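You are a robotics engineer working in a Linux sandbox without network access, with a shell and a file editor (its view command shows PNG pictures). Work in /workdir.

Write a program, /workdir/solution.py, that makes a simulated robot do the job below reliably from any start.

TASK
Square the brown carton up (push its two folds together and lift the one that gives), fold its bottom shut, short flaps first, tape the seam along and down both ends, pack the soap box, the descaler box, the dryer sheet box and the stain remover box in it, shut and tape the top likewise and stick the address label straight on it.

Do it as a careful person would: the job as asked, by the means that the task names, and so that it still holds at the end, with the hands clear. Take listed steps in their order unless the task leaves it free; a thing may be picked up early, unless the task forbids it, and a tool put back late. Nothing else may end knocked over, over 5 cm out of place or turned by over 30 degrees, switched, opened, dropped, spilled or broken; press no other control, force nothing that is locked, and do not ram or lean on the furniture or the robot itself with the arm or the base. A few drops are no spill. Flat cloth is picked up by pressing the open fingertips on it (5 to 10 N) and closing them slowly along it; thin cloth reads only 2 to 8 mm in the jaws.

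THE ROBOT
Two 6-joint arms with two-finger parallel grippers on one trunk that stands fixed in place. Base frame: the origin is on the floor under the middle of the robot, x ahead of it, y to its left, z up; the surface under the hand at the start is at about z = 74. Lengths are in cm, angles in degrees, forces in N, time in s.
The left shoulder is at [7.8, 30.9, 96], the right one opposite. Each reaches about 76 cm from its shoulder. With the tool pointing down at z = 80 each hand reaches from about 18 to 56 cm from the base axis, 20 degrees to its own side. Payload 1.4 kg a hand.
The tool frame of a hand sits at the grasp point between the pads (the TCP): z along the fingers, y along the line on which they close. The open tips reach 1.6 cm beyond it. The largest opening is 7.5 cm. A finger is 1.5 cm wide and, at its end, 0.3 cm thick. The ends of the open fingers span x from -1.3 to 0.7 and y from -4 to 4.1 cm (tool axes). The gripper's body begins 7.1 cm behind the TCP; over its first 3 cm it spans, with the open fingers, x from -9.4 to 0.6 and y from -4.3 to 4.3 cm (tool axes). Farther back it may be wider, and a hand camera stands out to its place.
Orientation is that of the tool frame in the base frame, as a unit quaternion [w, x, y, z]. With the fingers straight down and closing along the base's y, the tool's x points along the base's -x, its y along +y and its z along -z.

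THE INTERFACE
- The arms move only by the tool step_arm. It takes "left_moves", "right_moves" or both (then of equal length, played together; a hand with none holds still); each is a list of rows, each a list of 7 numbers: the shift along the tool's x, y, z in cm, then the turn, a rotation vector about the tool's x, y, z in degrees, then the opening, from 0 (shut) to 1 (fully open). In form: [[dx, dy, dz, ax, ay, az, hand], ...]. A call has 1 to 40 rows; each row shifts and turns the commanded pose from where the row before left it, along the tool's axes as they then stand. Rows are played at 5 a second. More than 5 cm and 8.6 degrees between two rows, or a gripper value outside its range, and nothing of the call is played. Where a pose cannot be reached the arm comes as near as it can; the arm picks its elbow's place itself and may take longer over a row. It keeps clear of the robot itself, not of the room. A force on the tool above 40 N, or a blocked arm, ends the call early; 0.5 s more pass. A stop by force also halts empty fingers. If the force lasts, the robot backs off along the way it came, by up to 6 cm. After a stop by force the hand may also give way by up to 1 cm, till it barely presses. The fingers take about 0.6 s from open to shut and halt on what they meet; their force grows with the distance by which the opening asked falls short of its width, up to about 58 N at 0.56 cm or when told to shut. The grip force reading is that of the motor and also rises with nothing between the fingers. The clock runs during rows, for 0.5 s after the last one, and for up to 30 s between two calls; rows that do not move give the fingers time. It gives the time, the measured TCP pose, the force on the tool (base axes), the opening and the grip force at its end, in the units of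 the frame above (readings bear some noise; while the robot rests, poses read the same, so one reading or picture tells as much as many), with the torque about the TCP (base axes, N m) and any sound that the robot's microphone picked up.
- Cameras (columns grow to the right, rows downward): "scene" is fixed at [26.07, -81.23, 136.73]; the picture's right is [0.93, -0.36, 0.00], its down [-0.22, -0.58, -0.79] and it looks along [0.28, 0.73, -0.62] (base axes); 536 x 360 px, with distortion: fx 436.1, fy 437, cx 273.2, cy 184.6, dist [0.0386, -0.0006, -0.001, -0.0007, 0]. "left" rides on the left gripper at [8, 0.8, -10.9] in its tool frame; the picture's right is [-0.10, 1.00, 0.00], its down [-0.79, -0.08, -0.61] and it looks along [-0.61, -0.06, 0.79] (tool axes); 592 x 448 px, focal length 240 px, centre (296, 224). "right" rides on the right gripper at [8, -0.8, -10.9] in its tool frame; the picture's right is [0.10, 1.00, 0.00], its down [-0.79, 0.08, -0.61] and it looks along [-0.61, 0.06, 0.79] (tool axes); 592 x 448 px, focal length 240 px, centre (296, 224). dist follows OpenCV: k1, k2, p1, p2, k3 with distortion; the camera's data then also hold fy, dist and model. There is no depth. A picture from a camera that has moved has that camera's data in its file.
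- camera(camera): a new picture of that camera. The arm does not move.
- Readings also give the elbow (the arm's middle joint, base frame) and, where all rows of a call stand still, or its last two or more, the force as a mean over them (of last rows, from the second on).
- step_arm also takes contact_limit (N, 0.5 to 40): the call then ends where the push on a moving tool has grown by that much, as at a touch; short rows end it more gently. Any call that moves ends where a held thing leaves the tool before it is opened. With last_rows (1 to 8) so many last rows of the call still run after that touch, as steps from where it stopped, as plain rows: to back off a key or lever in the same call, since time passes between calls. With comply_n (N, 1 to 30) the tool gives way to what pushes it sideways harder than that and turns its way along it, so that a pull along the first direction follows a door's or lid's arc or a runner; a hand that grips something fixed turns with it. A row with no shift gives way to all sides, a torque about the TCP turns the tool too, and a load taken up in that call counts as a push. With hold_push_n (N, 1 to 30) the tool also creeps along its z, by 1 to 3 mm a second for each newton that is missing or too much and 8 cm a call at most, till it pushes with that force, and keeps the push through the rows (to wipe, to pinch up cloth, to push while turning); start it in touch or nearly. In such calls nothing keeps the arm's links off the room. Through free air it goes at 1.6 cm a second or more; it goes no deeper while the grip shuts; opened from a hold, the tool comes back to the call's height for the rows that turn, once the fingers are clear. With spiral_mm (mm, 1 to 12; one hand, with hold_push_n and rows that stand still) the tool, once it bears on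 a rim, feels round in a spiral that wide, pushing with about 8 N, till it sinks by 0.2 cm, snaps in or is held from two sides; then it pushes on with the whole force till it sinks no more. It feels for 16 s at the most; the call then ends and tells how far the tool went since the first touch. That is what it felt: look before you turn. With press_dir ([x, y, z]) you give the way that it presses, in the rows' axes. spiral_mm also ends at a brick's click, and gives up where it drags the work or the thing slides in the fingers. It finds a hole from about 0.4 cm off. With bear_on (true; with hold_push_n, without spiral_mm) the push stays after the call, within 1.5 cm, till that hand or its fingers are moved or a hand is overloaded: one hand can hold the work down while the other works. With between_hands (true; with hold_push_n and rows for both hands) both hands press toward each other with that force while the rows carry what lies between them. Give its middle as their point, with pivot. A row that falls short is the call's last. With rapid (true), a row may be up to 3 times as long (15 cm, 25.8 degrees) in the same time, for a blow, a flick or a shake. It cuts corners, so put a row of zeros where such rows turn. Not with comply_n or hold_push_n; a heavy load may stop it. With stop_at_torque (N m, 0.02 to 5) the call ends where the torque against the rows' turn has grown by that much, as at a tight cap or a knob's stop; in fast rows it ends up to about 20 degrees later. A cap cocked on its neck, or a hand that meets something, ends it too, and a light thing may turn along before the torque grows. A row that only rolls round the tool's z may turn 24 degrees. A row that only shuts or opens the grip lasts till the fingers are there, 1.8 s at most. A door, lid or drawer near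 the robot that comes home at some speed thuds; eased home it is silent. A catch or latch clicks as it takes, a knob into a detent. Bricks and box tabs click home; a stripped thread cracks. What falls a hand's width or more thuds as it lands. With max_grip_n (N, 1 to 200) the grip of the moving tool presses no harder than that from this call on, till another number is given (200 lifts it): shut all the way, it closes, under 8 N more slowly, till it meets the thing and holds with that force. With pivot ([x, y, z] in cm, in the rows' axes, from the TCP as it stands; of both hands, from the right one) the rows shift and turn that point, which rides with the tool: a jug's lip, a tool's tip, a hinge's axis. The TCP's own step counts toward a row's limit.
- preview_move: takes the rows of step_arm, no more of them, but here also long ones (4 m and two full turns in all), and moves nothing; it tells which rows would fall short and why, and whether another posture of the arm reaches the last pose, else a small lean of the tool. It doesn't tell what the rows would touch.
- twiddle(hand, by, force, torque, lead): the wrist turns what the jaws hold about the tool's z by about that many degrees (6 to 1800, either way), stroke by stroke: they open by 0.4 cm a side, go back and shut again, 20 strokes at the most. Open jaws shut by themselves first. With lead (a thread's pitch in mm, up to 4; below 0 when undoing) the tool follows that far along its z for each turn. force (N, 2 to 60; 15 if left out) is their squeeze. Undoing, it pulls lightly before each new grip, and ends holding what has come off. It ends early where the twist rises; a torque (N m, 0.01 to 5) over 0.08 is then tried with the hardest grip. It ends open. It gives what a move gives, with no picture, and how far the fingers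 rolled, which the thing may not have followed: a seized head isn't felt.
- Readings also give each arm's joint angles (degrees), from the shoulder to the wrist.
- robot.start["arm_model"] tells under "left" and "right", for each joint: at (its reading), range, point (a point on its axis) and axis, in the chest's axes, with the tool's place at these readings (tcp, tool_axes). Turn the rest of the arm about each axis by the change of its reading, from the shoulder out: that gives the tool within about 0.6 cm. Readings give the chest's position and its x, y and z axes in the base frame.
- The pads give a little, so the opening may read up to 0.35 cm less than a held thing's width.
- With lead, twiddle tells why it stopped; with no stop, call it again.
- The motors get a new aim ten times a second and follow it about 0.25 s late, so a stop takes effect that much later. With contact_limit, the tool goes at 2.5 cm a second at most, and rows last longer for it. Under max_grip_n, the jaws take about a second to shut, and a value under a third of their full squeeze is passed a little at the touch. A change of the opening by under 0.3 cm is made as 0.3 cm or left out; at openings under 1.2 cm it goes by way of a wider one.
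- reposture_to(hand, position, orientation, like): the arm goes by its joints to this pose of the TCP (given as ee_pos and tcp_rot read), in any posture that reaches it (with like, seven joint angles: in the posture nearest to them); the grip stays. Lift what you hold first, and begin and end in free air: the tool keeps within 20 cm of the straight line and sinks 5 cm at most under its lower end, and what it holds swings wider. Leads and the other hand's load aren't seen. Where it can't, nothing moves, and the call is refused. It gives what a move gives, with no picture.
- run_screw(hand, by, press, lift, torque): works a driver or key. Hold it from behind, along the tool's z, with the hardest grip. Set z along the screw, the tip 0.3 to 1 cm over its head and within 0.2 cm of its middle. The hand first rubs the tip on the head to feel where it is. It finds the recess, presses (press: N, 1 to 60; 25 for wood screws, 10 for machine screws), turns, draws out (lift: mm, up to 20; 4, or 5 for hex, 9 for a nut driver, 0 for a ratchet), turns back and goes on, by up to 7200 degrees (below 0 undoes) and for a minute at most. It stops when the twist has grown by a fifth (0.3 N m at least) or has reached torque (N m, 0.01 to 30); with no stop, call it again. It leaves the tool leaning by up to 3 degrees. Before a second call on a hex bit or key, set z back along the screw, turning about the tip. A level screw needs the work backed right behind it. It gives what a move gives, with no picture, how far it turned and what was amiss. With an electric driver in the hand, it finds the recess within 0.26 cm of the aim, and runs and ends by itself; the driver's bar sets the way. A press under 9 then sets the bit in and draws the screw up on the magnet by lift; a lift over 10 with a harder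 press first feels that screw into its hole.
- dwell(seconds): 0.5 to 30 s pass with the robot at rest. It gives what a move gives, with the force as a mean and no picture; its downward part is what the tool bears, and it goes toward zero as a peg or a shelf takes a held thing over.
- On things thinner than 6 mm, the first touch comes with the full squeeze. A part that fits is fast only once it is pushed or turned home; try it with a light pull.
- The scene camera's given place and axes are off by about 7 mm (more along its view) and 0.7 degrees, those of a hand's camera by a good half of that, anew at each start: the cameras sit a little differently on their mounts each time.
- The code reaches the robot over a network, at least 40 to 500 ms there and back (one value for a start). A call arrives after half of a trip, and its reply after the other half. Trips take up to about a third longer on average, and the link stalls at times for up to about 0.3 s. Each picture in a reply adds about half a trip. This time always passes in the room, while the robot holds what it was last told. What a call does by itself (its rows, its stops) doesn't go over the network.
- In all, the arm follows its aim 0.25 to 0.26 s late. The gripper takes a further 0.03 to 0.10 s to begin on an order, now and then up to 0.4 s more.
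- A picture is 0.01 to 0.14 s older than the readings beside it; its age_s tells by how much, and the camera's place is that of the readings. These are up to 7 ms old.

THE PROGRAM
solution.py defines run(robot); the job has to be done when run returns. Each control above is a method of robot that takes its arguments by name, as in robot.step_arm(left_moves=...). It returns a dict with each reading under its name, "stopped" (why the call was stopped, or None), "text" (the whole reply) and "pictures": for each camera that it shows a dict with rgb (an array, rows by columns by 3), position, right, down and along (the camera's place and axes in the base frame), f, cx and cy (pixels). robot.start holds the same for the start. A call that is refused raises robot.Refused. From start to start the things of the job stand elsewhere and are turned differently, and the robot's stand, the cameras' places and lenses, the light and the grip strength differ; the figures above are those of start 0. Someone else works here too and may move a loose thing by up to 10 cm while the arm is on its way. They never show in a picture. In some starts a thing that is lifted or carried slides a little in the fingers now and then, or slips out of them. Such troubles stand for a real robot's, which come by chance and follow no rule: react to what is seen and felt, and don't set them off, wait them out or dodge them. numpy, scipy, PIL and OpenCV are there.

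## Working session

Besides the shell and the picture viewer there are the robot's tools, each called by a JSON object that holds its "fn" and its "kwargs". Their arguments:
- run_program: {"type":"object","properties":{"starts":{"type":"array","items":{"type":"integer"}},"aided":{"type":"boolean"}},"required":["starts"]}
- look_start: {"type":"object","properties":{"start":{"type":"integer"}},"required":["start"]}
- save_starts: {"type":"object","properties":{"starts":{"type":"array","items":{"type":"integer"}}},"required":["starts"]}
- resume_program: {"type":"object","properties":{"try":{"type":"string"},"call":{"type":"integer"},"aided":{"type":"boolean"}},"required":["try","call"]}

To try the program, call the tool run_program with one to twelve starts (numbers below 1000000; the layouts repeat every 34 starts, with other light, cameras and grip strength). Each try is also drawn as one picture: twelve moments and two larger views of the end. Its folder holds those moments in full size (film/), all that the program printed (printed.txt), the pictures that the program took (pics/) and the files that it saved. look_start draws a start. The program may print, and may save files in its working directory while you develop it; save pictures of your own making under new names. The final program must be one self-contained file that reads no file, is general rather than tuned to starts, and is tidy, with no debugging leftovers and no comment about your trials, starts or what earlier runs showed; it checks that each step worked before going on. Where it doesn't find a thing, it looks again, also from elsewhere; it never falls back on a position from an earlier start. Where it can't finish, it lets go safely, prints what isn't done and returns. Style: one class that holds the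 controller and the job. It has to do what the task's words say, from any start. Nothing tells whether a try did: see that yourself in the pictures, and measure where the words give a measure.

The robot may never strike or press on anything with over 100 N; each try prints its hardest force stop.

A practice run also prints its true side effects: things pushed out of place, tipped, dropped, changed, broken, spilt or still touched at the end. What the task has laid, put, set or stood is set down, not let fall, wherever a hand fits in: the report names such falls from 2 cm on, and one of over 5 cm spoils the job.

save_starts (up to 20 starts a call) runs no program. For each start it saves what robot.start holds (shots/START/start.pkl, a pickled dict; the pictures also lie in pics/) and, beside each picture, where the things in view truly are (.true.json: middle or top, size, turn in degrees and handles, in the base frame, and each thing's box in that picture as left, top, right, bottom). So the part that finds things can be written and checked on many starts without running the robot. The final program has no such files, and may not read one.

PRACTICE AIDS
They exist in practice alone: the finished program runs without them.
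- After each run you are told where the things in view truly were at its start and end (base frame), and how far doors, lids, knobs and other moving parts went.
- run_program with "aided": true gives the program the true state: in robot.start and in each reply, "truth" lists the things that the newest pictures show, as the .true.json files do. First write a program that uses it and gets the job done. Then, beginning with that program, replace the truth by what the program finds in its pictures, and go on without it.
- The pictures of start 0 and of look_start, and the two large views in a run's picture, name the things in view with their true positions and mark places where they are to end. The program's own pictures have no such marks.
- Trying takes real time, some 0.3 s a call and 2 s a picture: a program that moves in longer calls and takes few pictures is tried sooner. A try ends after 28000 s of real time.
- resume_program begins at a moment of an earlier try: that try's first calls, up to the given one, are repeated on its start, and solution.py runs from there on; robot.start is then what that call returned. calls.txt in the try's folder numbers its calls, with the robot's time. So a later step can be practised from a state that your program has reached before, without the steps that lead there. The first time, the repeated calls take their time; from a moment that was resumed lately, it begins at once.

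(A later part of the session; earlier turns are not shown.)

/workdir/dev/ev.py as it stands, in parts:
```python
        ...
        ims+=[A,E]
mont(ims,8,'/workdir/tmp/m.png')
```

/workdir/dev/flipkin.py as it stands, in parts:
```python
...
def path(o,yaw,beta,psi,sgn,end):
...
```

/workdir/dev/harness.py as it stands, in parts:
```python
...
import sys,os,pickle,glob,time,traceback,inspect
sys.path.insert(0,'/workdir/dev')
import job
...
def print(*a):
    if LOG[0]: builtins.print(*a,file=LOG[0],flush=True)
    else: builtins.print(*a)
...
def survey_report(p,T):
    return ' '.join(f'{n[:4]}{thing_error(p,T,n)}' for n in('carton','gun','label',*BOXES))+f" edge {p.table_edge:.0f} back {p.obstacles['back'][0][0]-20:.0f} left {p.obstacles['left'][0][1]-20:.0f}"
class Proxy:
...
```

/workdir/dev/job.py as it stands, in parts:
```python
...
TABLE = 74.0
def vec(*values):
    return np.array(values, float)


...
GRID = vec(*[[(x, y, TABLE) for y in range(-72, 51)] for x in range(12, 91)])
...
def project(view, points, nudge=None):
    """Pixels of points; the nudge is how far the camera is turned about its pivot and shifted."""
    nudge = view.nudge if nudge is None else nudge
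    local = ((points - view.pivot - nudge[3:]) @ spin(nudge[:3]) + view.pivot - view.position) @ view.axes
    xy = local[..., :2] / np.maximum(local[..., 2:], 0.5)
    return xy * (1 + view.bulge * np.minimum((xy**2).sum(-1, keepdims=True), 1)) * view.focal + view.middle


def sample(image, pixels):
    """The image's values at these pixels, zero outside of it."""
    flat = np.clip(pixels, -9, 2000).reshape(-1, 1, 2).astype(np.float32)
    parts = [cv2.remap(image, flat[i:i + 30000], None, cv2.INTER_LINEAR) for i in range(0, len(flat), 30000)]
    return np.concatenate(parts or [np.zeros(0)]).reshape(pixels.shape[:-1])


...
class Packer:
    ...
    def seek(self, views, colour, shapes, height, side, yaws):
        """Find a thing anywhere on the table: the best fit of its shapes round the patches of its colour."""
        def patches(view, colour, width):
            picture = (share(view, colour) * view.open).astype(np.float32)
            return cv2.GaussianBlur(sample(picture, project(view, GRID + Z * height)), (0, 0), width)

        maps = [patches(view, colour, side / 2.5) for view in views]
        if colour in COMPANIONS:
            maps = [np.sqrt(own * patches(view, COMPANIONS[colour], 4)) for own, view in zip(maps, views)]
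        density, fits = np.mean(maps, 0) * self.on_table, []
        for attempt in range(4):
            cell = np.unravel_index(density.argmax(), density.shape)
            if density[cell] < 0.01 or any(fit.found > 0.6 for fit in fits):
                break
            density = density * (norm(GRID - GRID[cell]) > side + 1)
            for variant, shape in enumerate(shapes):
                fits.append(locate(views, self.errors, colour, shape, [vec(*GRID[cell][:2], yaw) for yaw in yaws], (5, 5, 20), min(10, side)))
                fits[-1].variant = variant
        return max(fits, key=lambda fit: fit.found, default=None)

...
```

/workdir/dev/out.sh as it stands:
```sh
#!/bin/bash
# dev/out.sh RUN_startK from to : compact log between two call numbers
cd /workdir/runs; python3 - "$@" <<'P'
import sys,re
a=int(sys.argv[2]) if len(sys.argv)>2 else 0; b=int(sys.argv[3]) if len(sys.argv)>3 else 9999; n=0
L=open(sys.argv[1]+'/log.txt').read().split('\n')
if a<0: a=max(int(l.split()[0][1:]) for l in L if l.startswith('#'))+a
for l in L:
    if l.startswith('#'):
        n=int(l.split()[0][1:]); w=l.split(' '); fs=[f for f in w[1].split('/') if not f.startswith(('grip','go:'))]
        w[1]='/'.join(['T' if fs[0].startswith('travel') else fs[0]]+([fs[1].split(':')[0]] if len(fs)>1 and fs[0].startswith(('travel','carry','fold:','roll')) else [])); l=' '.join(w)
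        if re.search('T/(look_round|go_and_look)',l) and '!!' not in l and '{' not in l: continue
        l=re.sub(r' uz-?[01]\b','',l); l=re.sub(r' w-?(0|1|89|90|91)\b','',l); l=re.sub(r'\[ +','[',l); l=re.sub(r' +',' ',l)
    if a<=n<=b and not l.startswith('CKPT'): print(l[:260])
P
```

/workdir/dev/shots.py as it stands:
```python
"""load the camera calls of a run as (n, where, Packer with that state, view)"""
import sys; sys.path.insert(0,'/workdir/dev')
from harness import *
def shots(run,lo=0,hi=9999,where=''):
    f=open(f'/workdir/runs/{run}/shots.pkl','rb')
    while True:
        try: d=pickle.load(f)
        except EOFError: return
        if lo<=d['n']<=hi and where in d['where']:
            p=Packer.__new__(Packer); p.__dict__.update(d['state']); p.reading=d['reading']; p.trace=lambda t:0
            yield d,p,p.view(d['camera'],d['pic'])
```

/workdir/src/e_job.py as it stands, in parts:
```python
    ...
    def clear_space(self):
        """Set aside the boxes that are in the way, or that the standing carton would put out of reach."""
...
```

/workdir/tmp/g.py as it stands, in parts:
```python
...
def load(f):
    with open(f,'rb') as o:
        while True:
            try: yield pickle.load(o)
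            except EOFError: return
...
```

```bash
cd /workdir; cat > tmp/tb.py <<'E'
import sys,pickle,glob; sys.path.insert(0,'/workdir/dev')
from harness import *
from shots import shots
out=[]
for d in ['075_start0','075_start3','075_start1','075_start8','075_start22','075_start5']:
    s=pickle.load(open(f'runs/{d}/clear_space.pkl','rb')); m=s['on_table']
    ys=GRID[0,:,1]; xs=GRID[:,0,0]; print(d,'edge',s['table_edge'],'gun',s['gun'],'ymin by x',[(int(x),int(ys[m[i]>0].min())) for i,x in enumerate(xs) if m[i].any() and i%10==0])
    G=vec(*[[(x,y,TABLE) for y in np.arange(20,-100,-.25)] for x in np.arange(100,10,-.25)])
    ims=[]
    for rec,p,v in shots(d,0,14,''):
        if v.camera=='left': continue
        px=project(v,G).astype(np.float32); im=cv2.remap(rec['pic']['rgb'],px,None,cv2.INTER_LINEAR); op=sample(v.open,px)
        front=((G-v.position)@v.axes[:,2]>1); ims.append((im,op*front))
    acc=np.zeros_like(ims[0][0])
    for im,op in ims[::-1]: acc[op>.9]=im[op>.9]
    for y in range(20,-100,-20): cv2.putText(acc,str(y),(int((20-y)*4),355),0,.4,(255,255,0)); cv2.line(acc,(int((20-y)*4),0),(int((20-y)*4),360),(255,255,0))
    for x in (20,40,60,80): cv2.line(acc,(0,(100-x)*4),(480,(100-x)*4),(255,255,0))
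    cv2.putText(acc,d,(5,15),0,.5,(255,0,0)); out.append(acc)
cv2.imwrite('tmp/m.png',np.vstack([np.hstack(out[:3]),np.hstack(out[3:])])[...,::-1])
E
python tmp/tb.py
```

```text
075_start0 edge 30.0 gun [ 66.2 -55.   -4.7] ymin by x [(32, -72), (42, -72), (52, -72), (62, -72), (72, -72), (82, -72)]
075_start3 edge 25.0 gun [ 50.3 -39.3  11.3] ymin by x [(32, -57), (42, -61), (52, -64), (62, -66), (72, -68), (82, -70)]
075_start1 edge 25.0 gun [ 47.1 -62.5   8.3] ymin by x [(32, -67), (42, -69), (52, -70), (62, -72), (72, -72), (82, -71)]
075_start8 edge 30.0 gun [ 58.6 -44.5  22.1] ymin by x [(32, -61), (42, -62), (52, -62), (62, -62), (72, -63), (82, -63)]
075_start22 edge 35.0 gun [ 64.7 -55.9   4.6] ymin by x [(42, -71), (52, -72), (62, -72), (72, -72), (82, -72)]
075_start5 edge 30.0 gun [ 56.9 -55.   17.8] ymin by x [(32, -69), (42, -70), (52, -71), (62, -72), (72, -72), (82, -72)]
```

View /workdir/tmp/m.png

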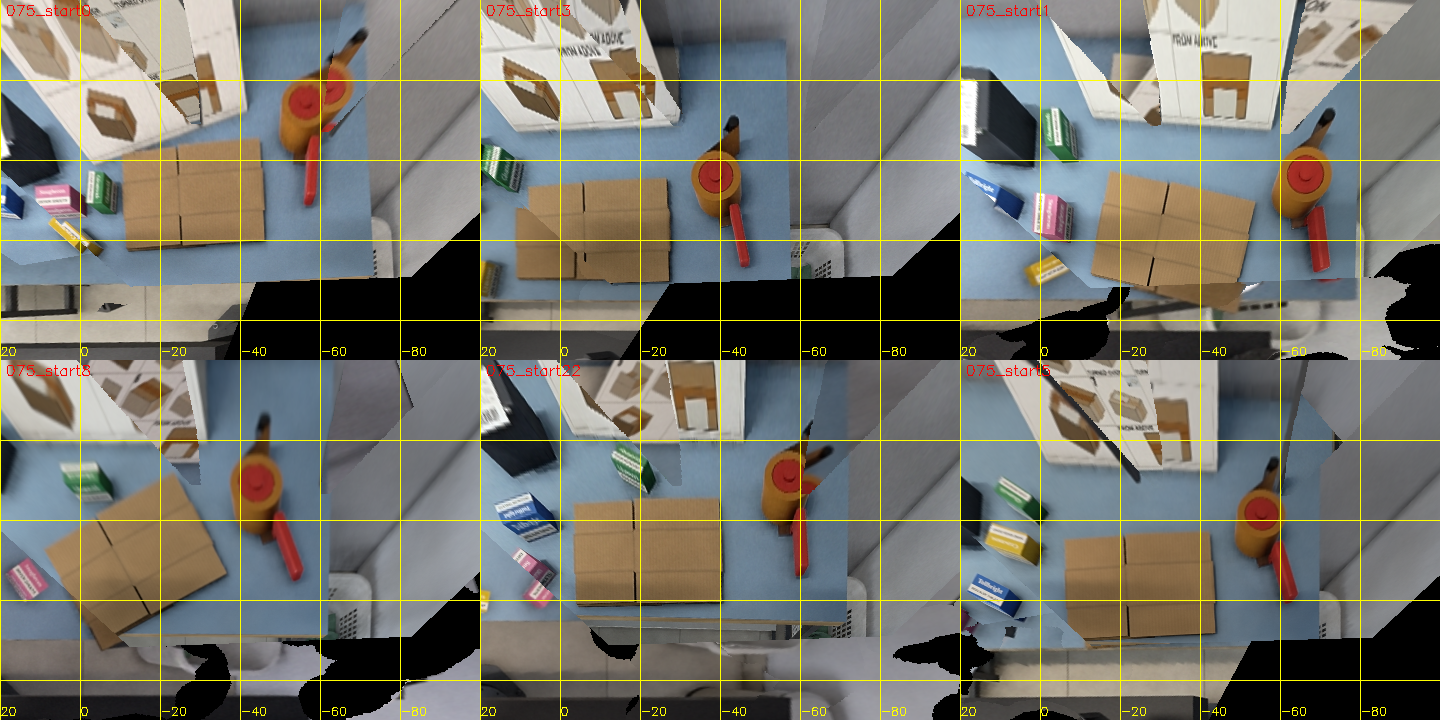

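```bash
cd /workdir; dev/out.sh 075_start5 28 | cut -c1-170; dev/out.sh 075_start0 205 245 | cut -c1-150
```

```text
#29 open_tube:944 L[41.4 -7.2 73.8] e3.2 F6 g0.00 R[44.9 -48.1 74.4] e1.9 F6 g1.46 C[43.5 -26.9 74.6] y95 sk88 
       table left -0.40 lag 2.57
       table right -0.16 lag 1.86
#30 open_tube:947 L[41. -9.4 74.5] e3.6 F11 g0.00 R[44.9 -45.8 74.6] e6.0 F12 g1.40 C[43.4 -26.7 74.6] y94 sk88 
       span 35.7
#31 open_tube:957 L[41. -9.8 74.7] e12.0 F25 g0.00 R[44.8 -45.3 74.7] e12.7 F23 g1.29 C[43.4 -26.7 74.6] y94 sk88 
       span 34.8
#32 open_tube:957 L[41. -9.8 74.7] e12.1 F27 g0.00 R[44.7 -45. 77. ] e12.8 F22 g1.29 C[43.3 -26.6 75.7] y94 sk79 
       span 34.7
#33 open_tube:957 L[41.1 -9.4 74.4] e5.4 F13 g0.00 R[44.3 -43.3 82.1] e7.3 F15 g1.37 C[43.1 -25.6 78.4] y94 sk58 
       span 34.1
#34 open_tube:963 L[41. -9.1 74.2] e1.3 F4 g0.00 R[43.1 -25.7 86.4] e1.8 F6 g1.43 C[42.1 -18.6 81.5] y91 uz5 sk-43 
#35 open_tube:966 L[40.7 4.7 85.8] e0.3 F1 g0.00 C[41.9 -16.7 80.6] y91 sk-34 
#36 open_tube:967 R[43.1 -20.6 84.7] e2.5 F13 g1.48 C[42.1 -14.2 79.7] y91 sk-45 
#37 open_tube:968 R[43.9 -40.2 86.1] e0.7 F3 g1.46 C[42.3 -23.6 80.5] y93 sk35 
#38 open_tube:970 R[44.2 -44. 88.3] e0.3 F5 g1.46 C[42.3 -23.4 80.7] y93 sk32 
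   saw carton: moved [-0.4 -2.8 -0.9] err [-0.1 -0.6  0. ] yaw 0.1 skew -0.8 flaps [-0.5 -0.1] q0.90
== bring_to_work_spot
#44 T/carry L[41.1 -4.5 79.4] e0.2 F0 g1.46 C[42.3 -23.3 80.7] y93 sk32 
#45 T/carry R[43.4 -35.7 79.7] e0.7 F3 g0.00 C[41.2 -16.3 79.9] y88 sk42 
#46 carry:1472/bring_to_work_spot L[41.3 -6.3 76.6] e3.5 F14 g0.00 R[43.7 -33.7 75.1] e3.3 F12 g0.00 C[41.5 -18.1 76.7] y89 sk72 
#47 carry:1474/bring_to_work_spot L[41.3 -6.4 76.7] e5.2 F14 g0.00 R[43.4 -33.6 75.2] e4.5 F12 g0.00 C[41.4 -18.1 76.7] y89 sk71 
#48 carry:1474/bring_to_work_spot L[42.1 -5.4 76.6] e5.0 F15 g0.00 R[44.1 -32.6 75.2] e4.7 F14 g0.00 C[42. -17.1 76.7] y88 sk71 
#49 carry:1474/bring_to_work_spot L[43.8 -3.9 76.6] e5.2 F17 g0.00 R[44.9 -31.2 75.1] e4.6 F14 g0.00 C[43.4 -15.7 76.8] y86 sk71 
#50 carry:1474/bring_to_work_spot L[45.8 -2.7 76.6] e5.2 F17 g0.00 R[45.9 -29.9 75.3] e4.7 F14 g0.00 C[44.9 -14.4 76.9] y85 sk71 
#51 carry:1475/bring_to_work_spot L[45.9 -0.7 78.9] e0.4 F7 g0.00 R[45.6 -31.4 78.6] e0.8 F2 g0.00 C[45. -13.2 78.7] y85 sk54 
   low carton fit q0.40 [ 44.6 -17.4  85.7  33.7   0.2  -0. ]
   low carton fit q0.40 [ 44.6 -17.4  85.7  33.6   0.1  -0. ]
   low carton fit q0.37 [ 44.7 -17.4  85.   36.7  -1.3   0.1]
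   low carton fit q0.38 [ 44.7 -17.5  85.   36.2  -1.2   0.2]
   low carton fit q0.38 [ 44.6 -17.4  85.1  33.8   0.1   0.6]
   low carton fit q0.35 [ 44.6 -16.8  84.9  27.5  -0.3   0.7]
FAILED bring_to_work_spot the carton is not standing as it should

#205 reach:470 R[49.4 -60.7 75.1] e0.2 F1 g7.51 C[44. -19.9 86.6] y131 sk-1 
#206 grasp_gun:1305 R[49.4 -60.8 75.1] e0.2 F2 g2.18 C[44. -19.9 86.6] y131 sk-1 
#207 take_gun:1363 R[49.5 -60.7 86.4] e3.4 F8 g2.18 C[44. -19.9 86.6] y131 sk-1 
#208 T/tape_seam R[55.7 -32.6 105.7] e3.6 F5 g2.18 C[44. -19.9 86.6] y131 sk-1 bt-3 
   saw carton: moved [0.1 0.3 0. ] err [-0.4  0.2 -0.2] yaw 0.3 skew 0.5 flaps [100.4  95.3] q0.91
#211 roll:1382/tape_seam R[53.8 -28.7 105.6] e3.7 F4 g2.18 C[43.9 -19.9 86.6] y131 sk-1 ft3 
#212 roll:1382/tape_seam R[53. -27.6 105.8] e4.0 F7 g2.18 C[43.9 -19.9 86.6] y131 sk-1 ft3 {'heard': 'rip'}
#213 roll:1382/tape_seam R[52.2 -26.6 106.8] e3.9 F6 g2.18 C[43.9 -19.9 86.6] y131 sk-1 ft3 {'heard': 'rip'}
#214 roll:1382/tape_seam R[51.3 -25.8 108.2] e3.8 F8 g2.18 C[43.9 -19.9 86.6] y131 sk-1 ft3 
#215 roll:1382/tape_seam R[50.8 -25.5 109.1] e3.5 F4 g2.18 C[43.9 -19.9 86.6] y131 sk-1 ft3 {'heard': 'rip'}
#216 roll:1382/tape_seam R[49.9 -24.4 111.6] e4.5 F5 g2.18 C[43.9 -19.9 86.6] y131 sk-1 ft3 
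#217 roll:1382/tape_seam R[48.5 -22.5 112. ] e4.2 F4 g2.18 C[43.9 -19.9 86.6] y131 sk-1 ft3 
#218 roll:1382/tape_seam R[48.2 -22.5 111. ] e0.3 F1 g2.18 C[43.9 -19.9 86.6] y131 sk-1 ft3 {'heard': 'rip'}
#219 roll:1382/tape_seam R[47.1 -21.1 110.8] e1.8 F3 g2.18 C[43.9 -20. 86.6] y131 sk-1 ft4 {'heard': 'rip'}
#220 roll:1382/tape_seam R[47. -20.8 110.8] e1.8 F2 g2.18 C[43.9 -20. 86.6] y131 sk-1 ft4 
#221 roll:1382/tape_seam R[45.3 -18.8 110.8] e1.9 F2 g2.18 C[43.9 -20. 86.6] y131 sk-1 ft4 {'heard': 'rip'}
#222 tape_seam:1425 L[33.8 -5.6 94.6] e0.1 F2 g0.00 C[44. -19.9 86.6] y131 sk-1 
#223 T/tape_seam L[42.9 -10.7 95. ] e0.3 F2 g0.00 C[44.1 -19.8 86.6] y131 sk-1 
#224 tape_seam:1428 L[43.1 -10.7 92. ] e7.9 F14 g0.00 C[44.1 -19.8 86.6] y131 sk-1 
#225 roll:1382/tape_seam R[40.3 -12.6 109.6] e1.8 F2 g2.18 C[44.1 -19.8 86.6] y131 sk-1 {'heard': 'rip'}
#226 roll:1382/tape_seam R[36.4 -8.3 108.5] e1.5 F2 g2.18 C[44.1 -19.8 86.6] y131 sk-1 {'heard': 'rip'}
#227 roll:1382/tape_seam R[33.4 -4.6 107.6] e1.1 F2 g2.18 C[44.1 -19.8 86.6] y131 sk-1 {'heard': 'rip'}
#228 roll:1382/tape_seam R[31.5 -2.4 107.6] e0.9 F2 g2.18 C[44.1 -19.8 86.6] y131 sk-1 {'heard': 'rip'}
#229 roll:1382/tape_seam R[29.2 0.3 107.5] e2.0 F4 g2.18 C[44.1 -19.8 86.6] y131 sk-1 
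#230 roll:1382/tape_seam R[29.2 0.1 107.3] e2.1 F4 g2.18 C[44.1 -19.8 86.6] y131 sk-1 
#231 roll:1382/tape_seam R[29.2 -0.6 105.3] e1.8 F4 g2.18 C[44.1 -19.8 86.6] y131 sk-1 
#232 roll:1382/tape_seam R[30. -1.3 105.1] e3.1 F7 g2.18 C[44.2 -19.8 86.6] y131 sk-1 {'heard': 'rip'}
#233 roll:1382/tape_seam R[30.1 -1.2 103.8] e3.1 F5 g2.18 C[44.2 -19.8 86.6] y131 sk-1 {'heard': 'rip'}
#234 roll:1382/tape_seam R[30.1 -1.1 102.6] e3.0 F6 g2.18 C[44.2 -19.8 86.6] y131 sk-1 {'heard': 'rip'}
#235 roll:1382/tape_seam R[30.1 -1.2 101.3] e3.0 F5 g2.18 C[44.2 -19.8 86.6] y131 sk-1 
#236 roll:1382/tape_seam R[29.9 -1.1 101.4] e2.0 F6 g2.18 C[44.2 -19.8 86.6] y131 sk-1 
#237 roll:1382/tape_seam R[28.6 0.6 101.5] e1.8 F5 g2.18 C[44.2 -19.8 86.6] y131 sk-1 
#238 roll:1382/tape_seam R[24.3 5.4 103.5] e1.6 F4 g2.18 C[44.2 -19.8 86.6] y131 sk-1 {'heard': 'snap'}
#239 roll:1382/tape_seam R[26.5 2.8 109.5] e2.1 F4 g2.18 C[44.2 -19.8 86.6] y131 sk-1 
#240 roll:1382/tape_seam R[33.4 -5. 113.4] e3.0 F5 g2.18 C[44.2 -19.8 86.6] y131 sk-1 
#241 tape_seam:1434 L[43.1 -4.2 96.9] e0.3 F4 g0.00 C[44.2 -19.8 86.6] y131 sk-1 
#242 T/put_gun_down R[44.9 -39.5 106.7] e0.9 F8 g2.18 C[44.2 -19.8 86.6] y131 sk-1 
#243 T/put_gun_down R[49.5 -61.1 87.5] e2.5 F7 g2.18 C[44.2 -19.8 86.6] y131 sk-1 
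#244 put_gun_down:1368 R[49.5 -61. 77.5] e2.5 F3 g2.18 C[44.2 -19.8 86.6] y131 sk-1 
#245 put_gun_down:1369 R[49.3 -61. 75.2] e0.3 F1 g2.18 C[44.2 -19.8 86.6] y131 sk-1 
```

```bash
cd /workdir; ls; wc -l src/*.py dev/*.py
```

```text
dev
pics
runs
shots
solution.py
src
src_073
src_074
start0
tmp
tools_mont.py
   143 src/a_base.py
    36 src/b_things.py
   187 src/b_vision.py
   200 src/c_control.py
   292 src/d_vision.py
   914 src/e_job.py
     3 dev/build.py
    35 dev/calib.py
    24 dev/chroma.py
    27 dev/chroma2.py
   189 dev/ctl.py
    23 dev/ctl0.py
    19 dev/dry.py
    13 dev/ed.py
    18 dev/ev.py
    22 dev/exp_flaps.py
    40 dev/exp_tape1.py
    25 dev/exp_tape2.py
    26 dev/exp_tape3.py
    33 dev/fast.py
    42 dev/fitcol.py
    26 dev/flipkin.py
    35 dev/hand.py
   235 dev/harness.py
  1772 dev/job.py
    62 dev/kin.py
    28 dev/layouts.py
     5 dev/mock.py
    18 dev/mont.py
    37 dev/nudge.py
    21 dev/rollerlog.py
    11 dev/shots.py
    37 dev/tapekin.py
    47 dev/viz.py
    39 dev/vt.py
  4684 total
```

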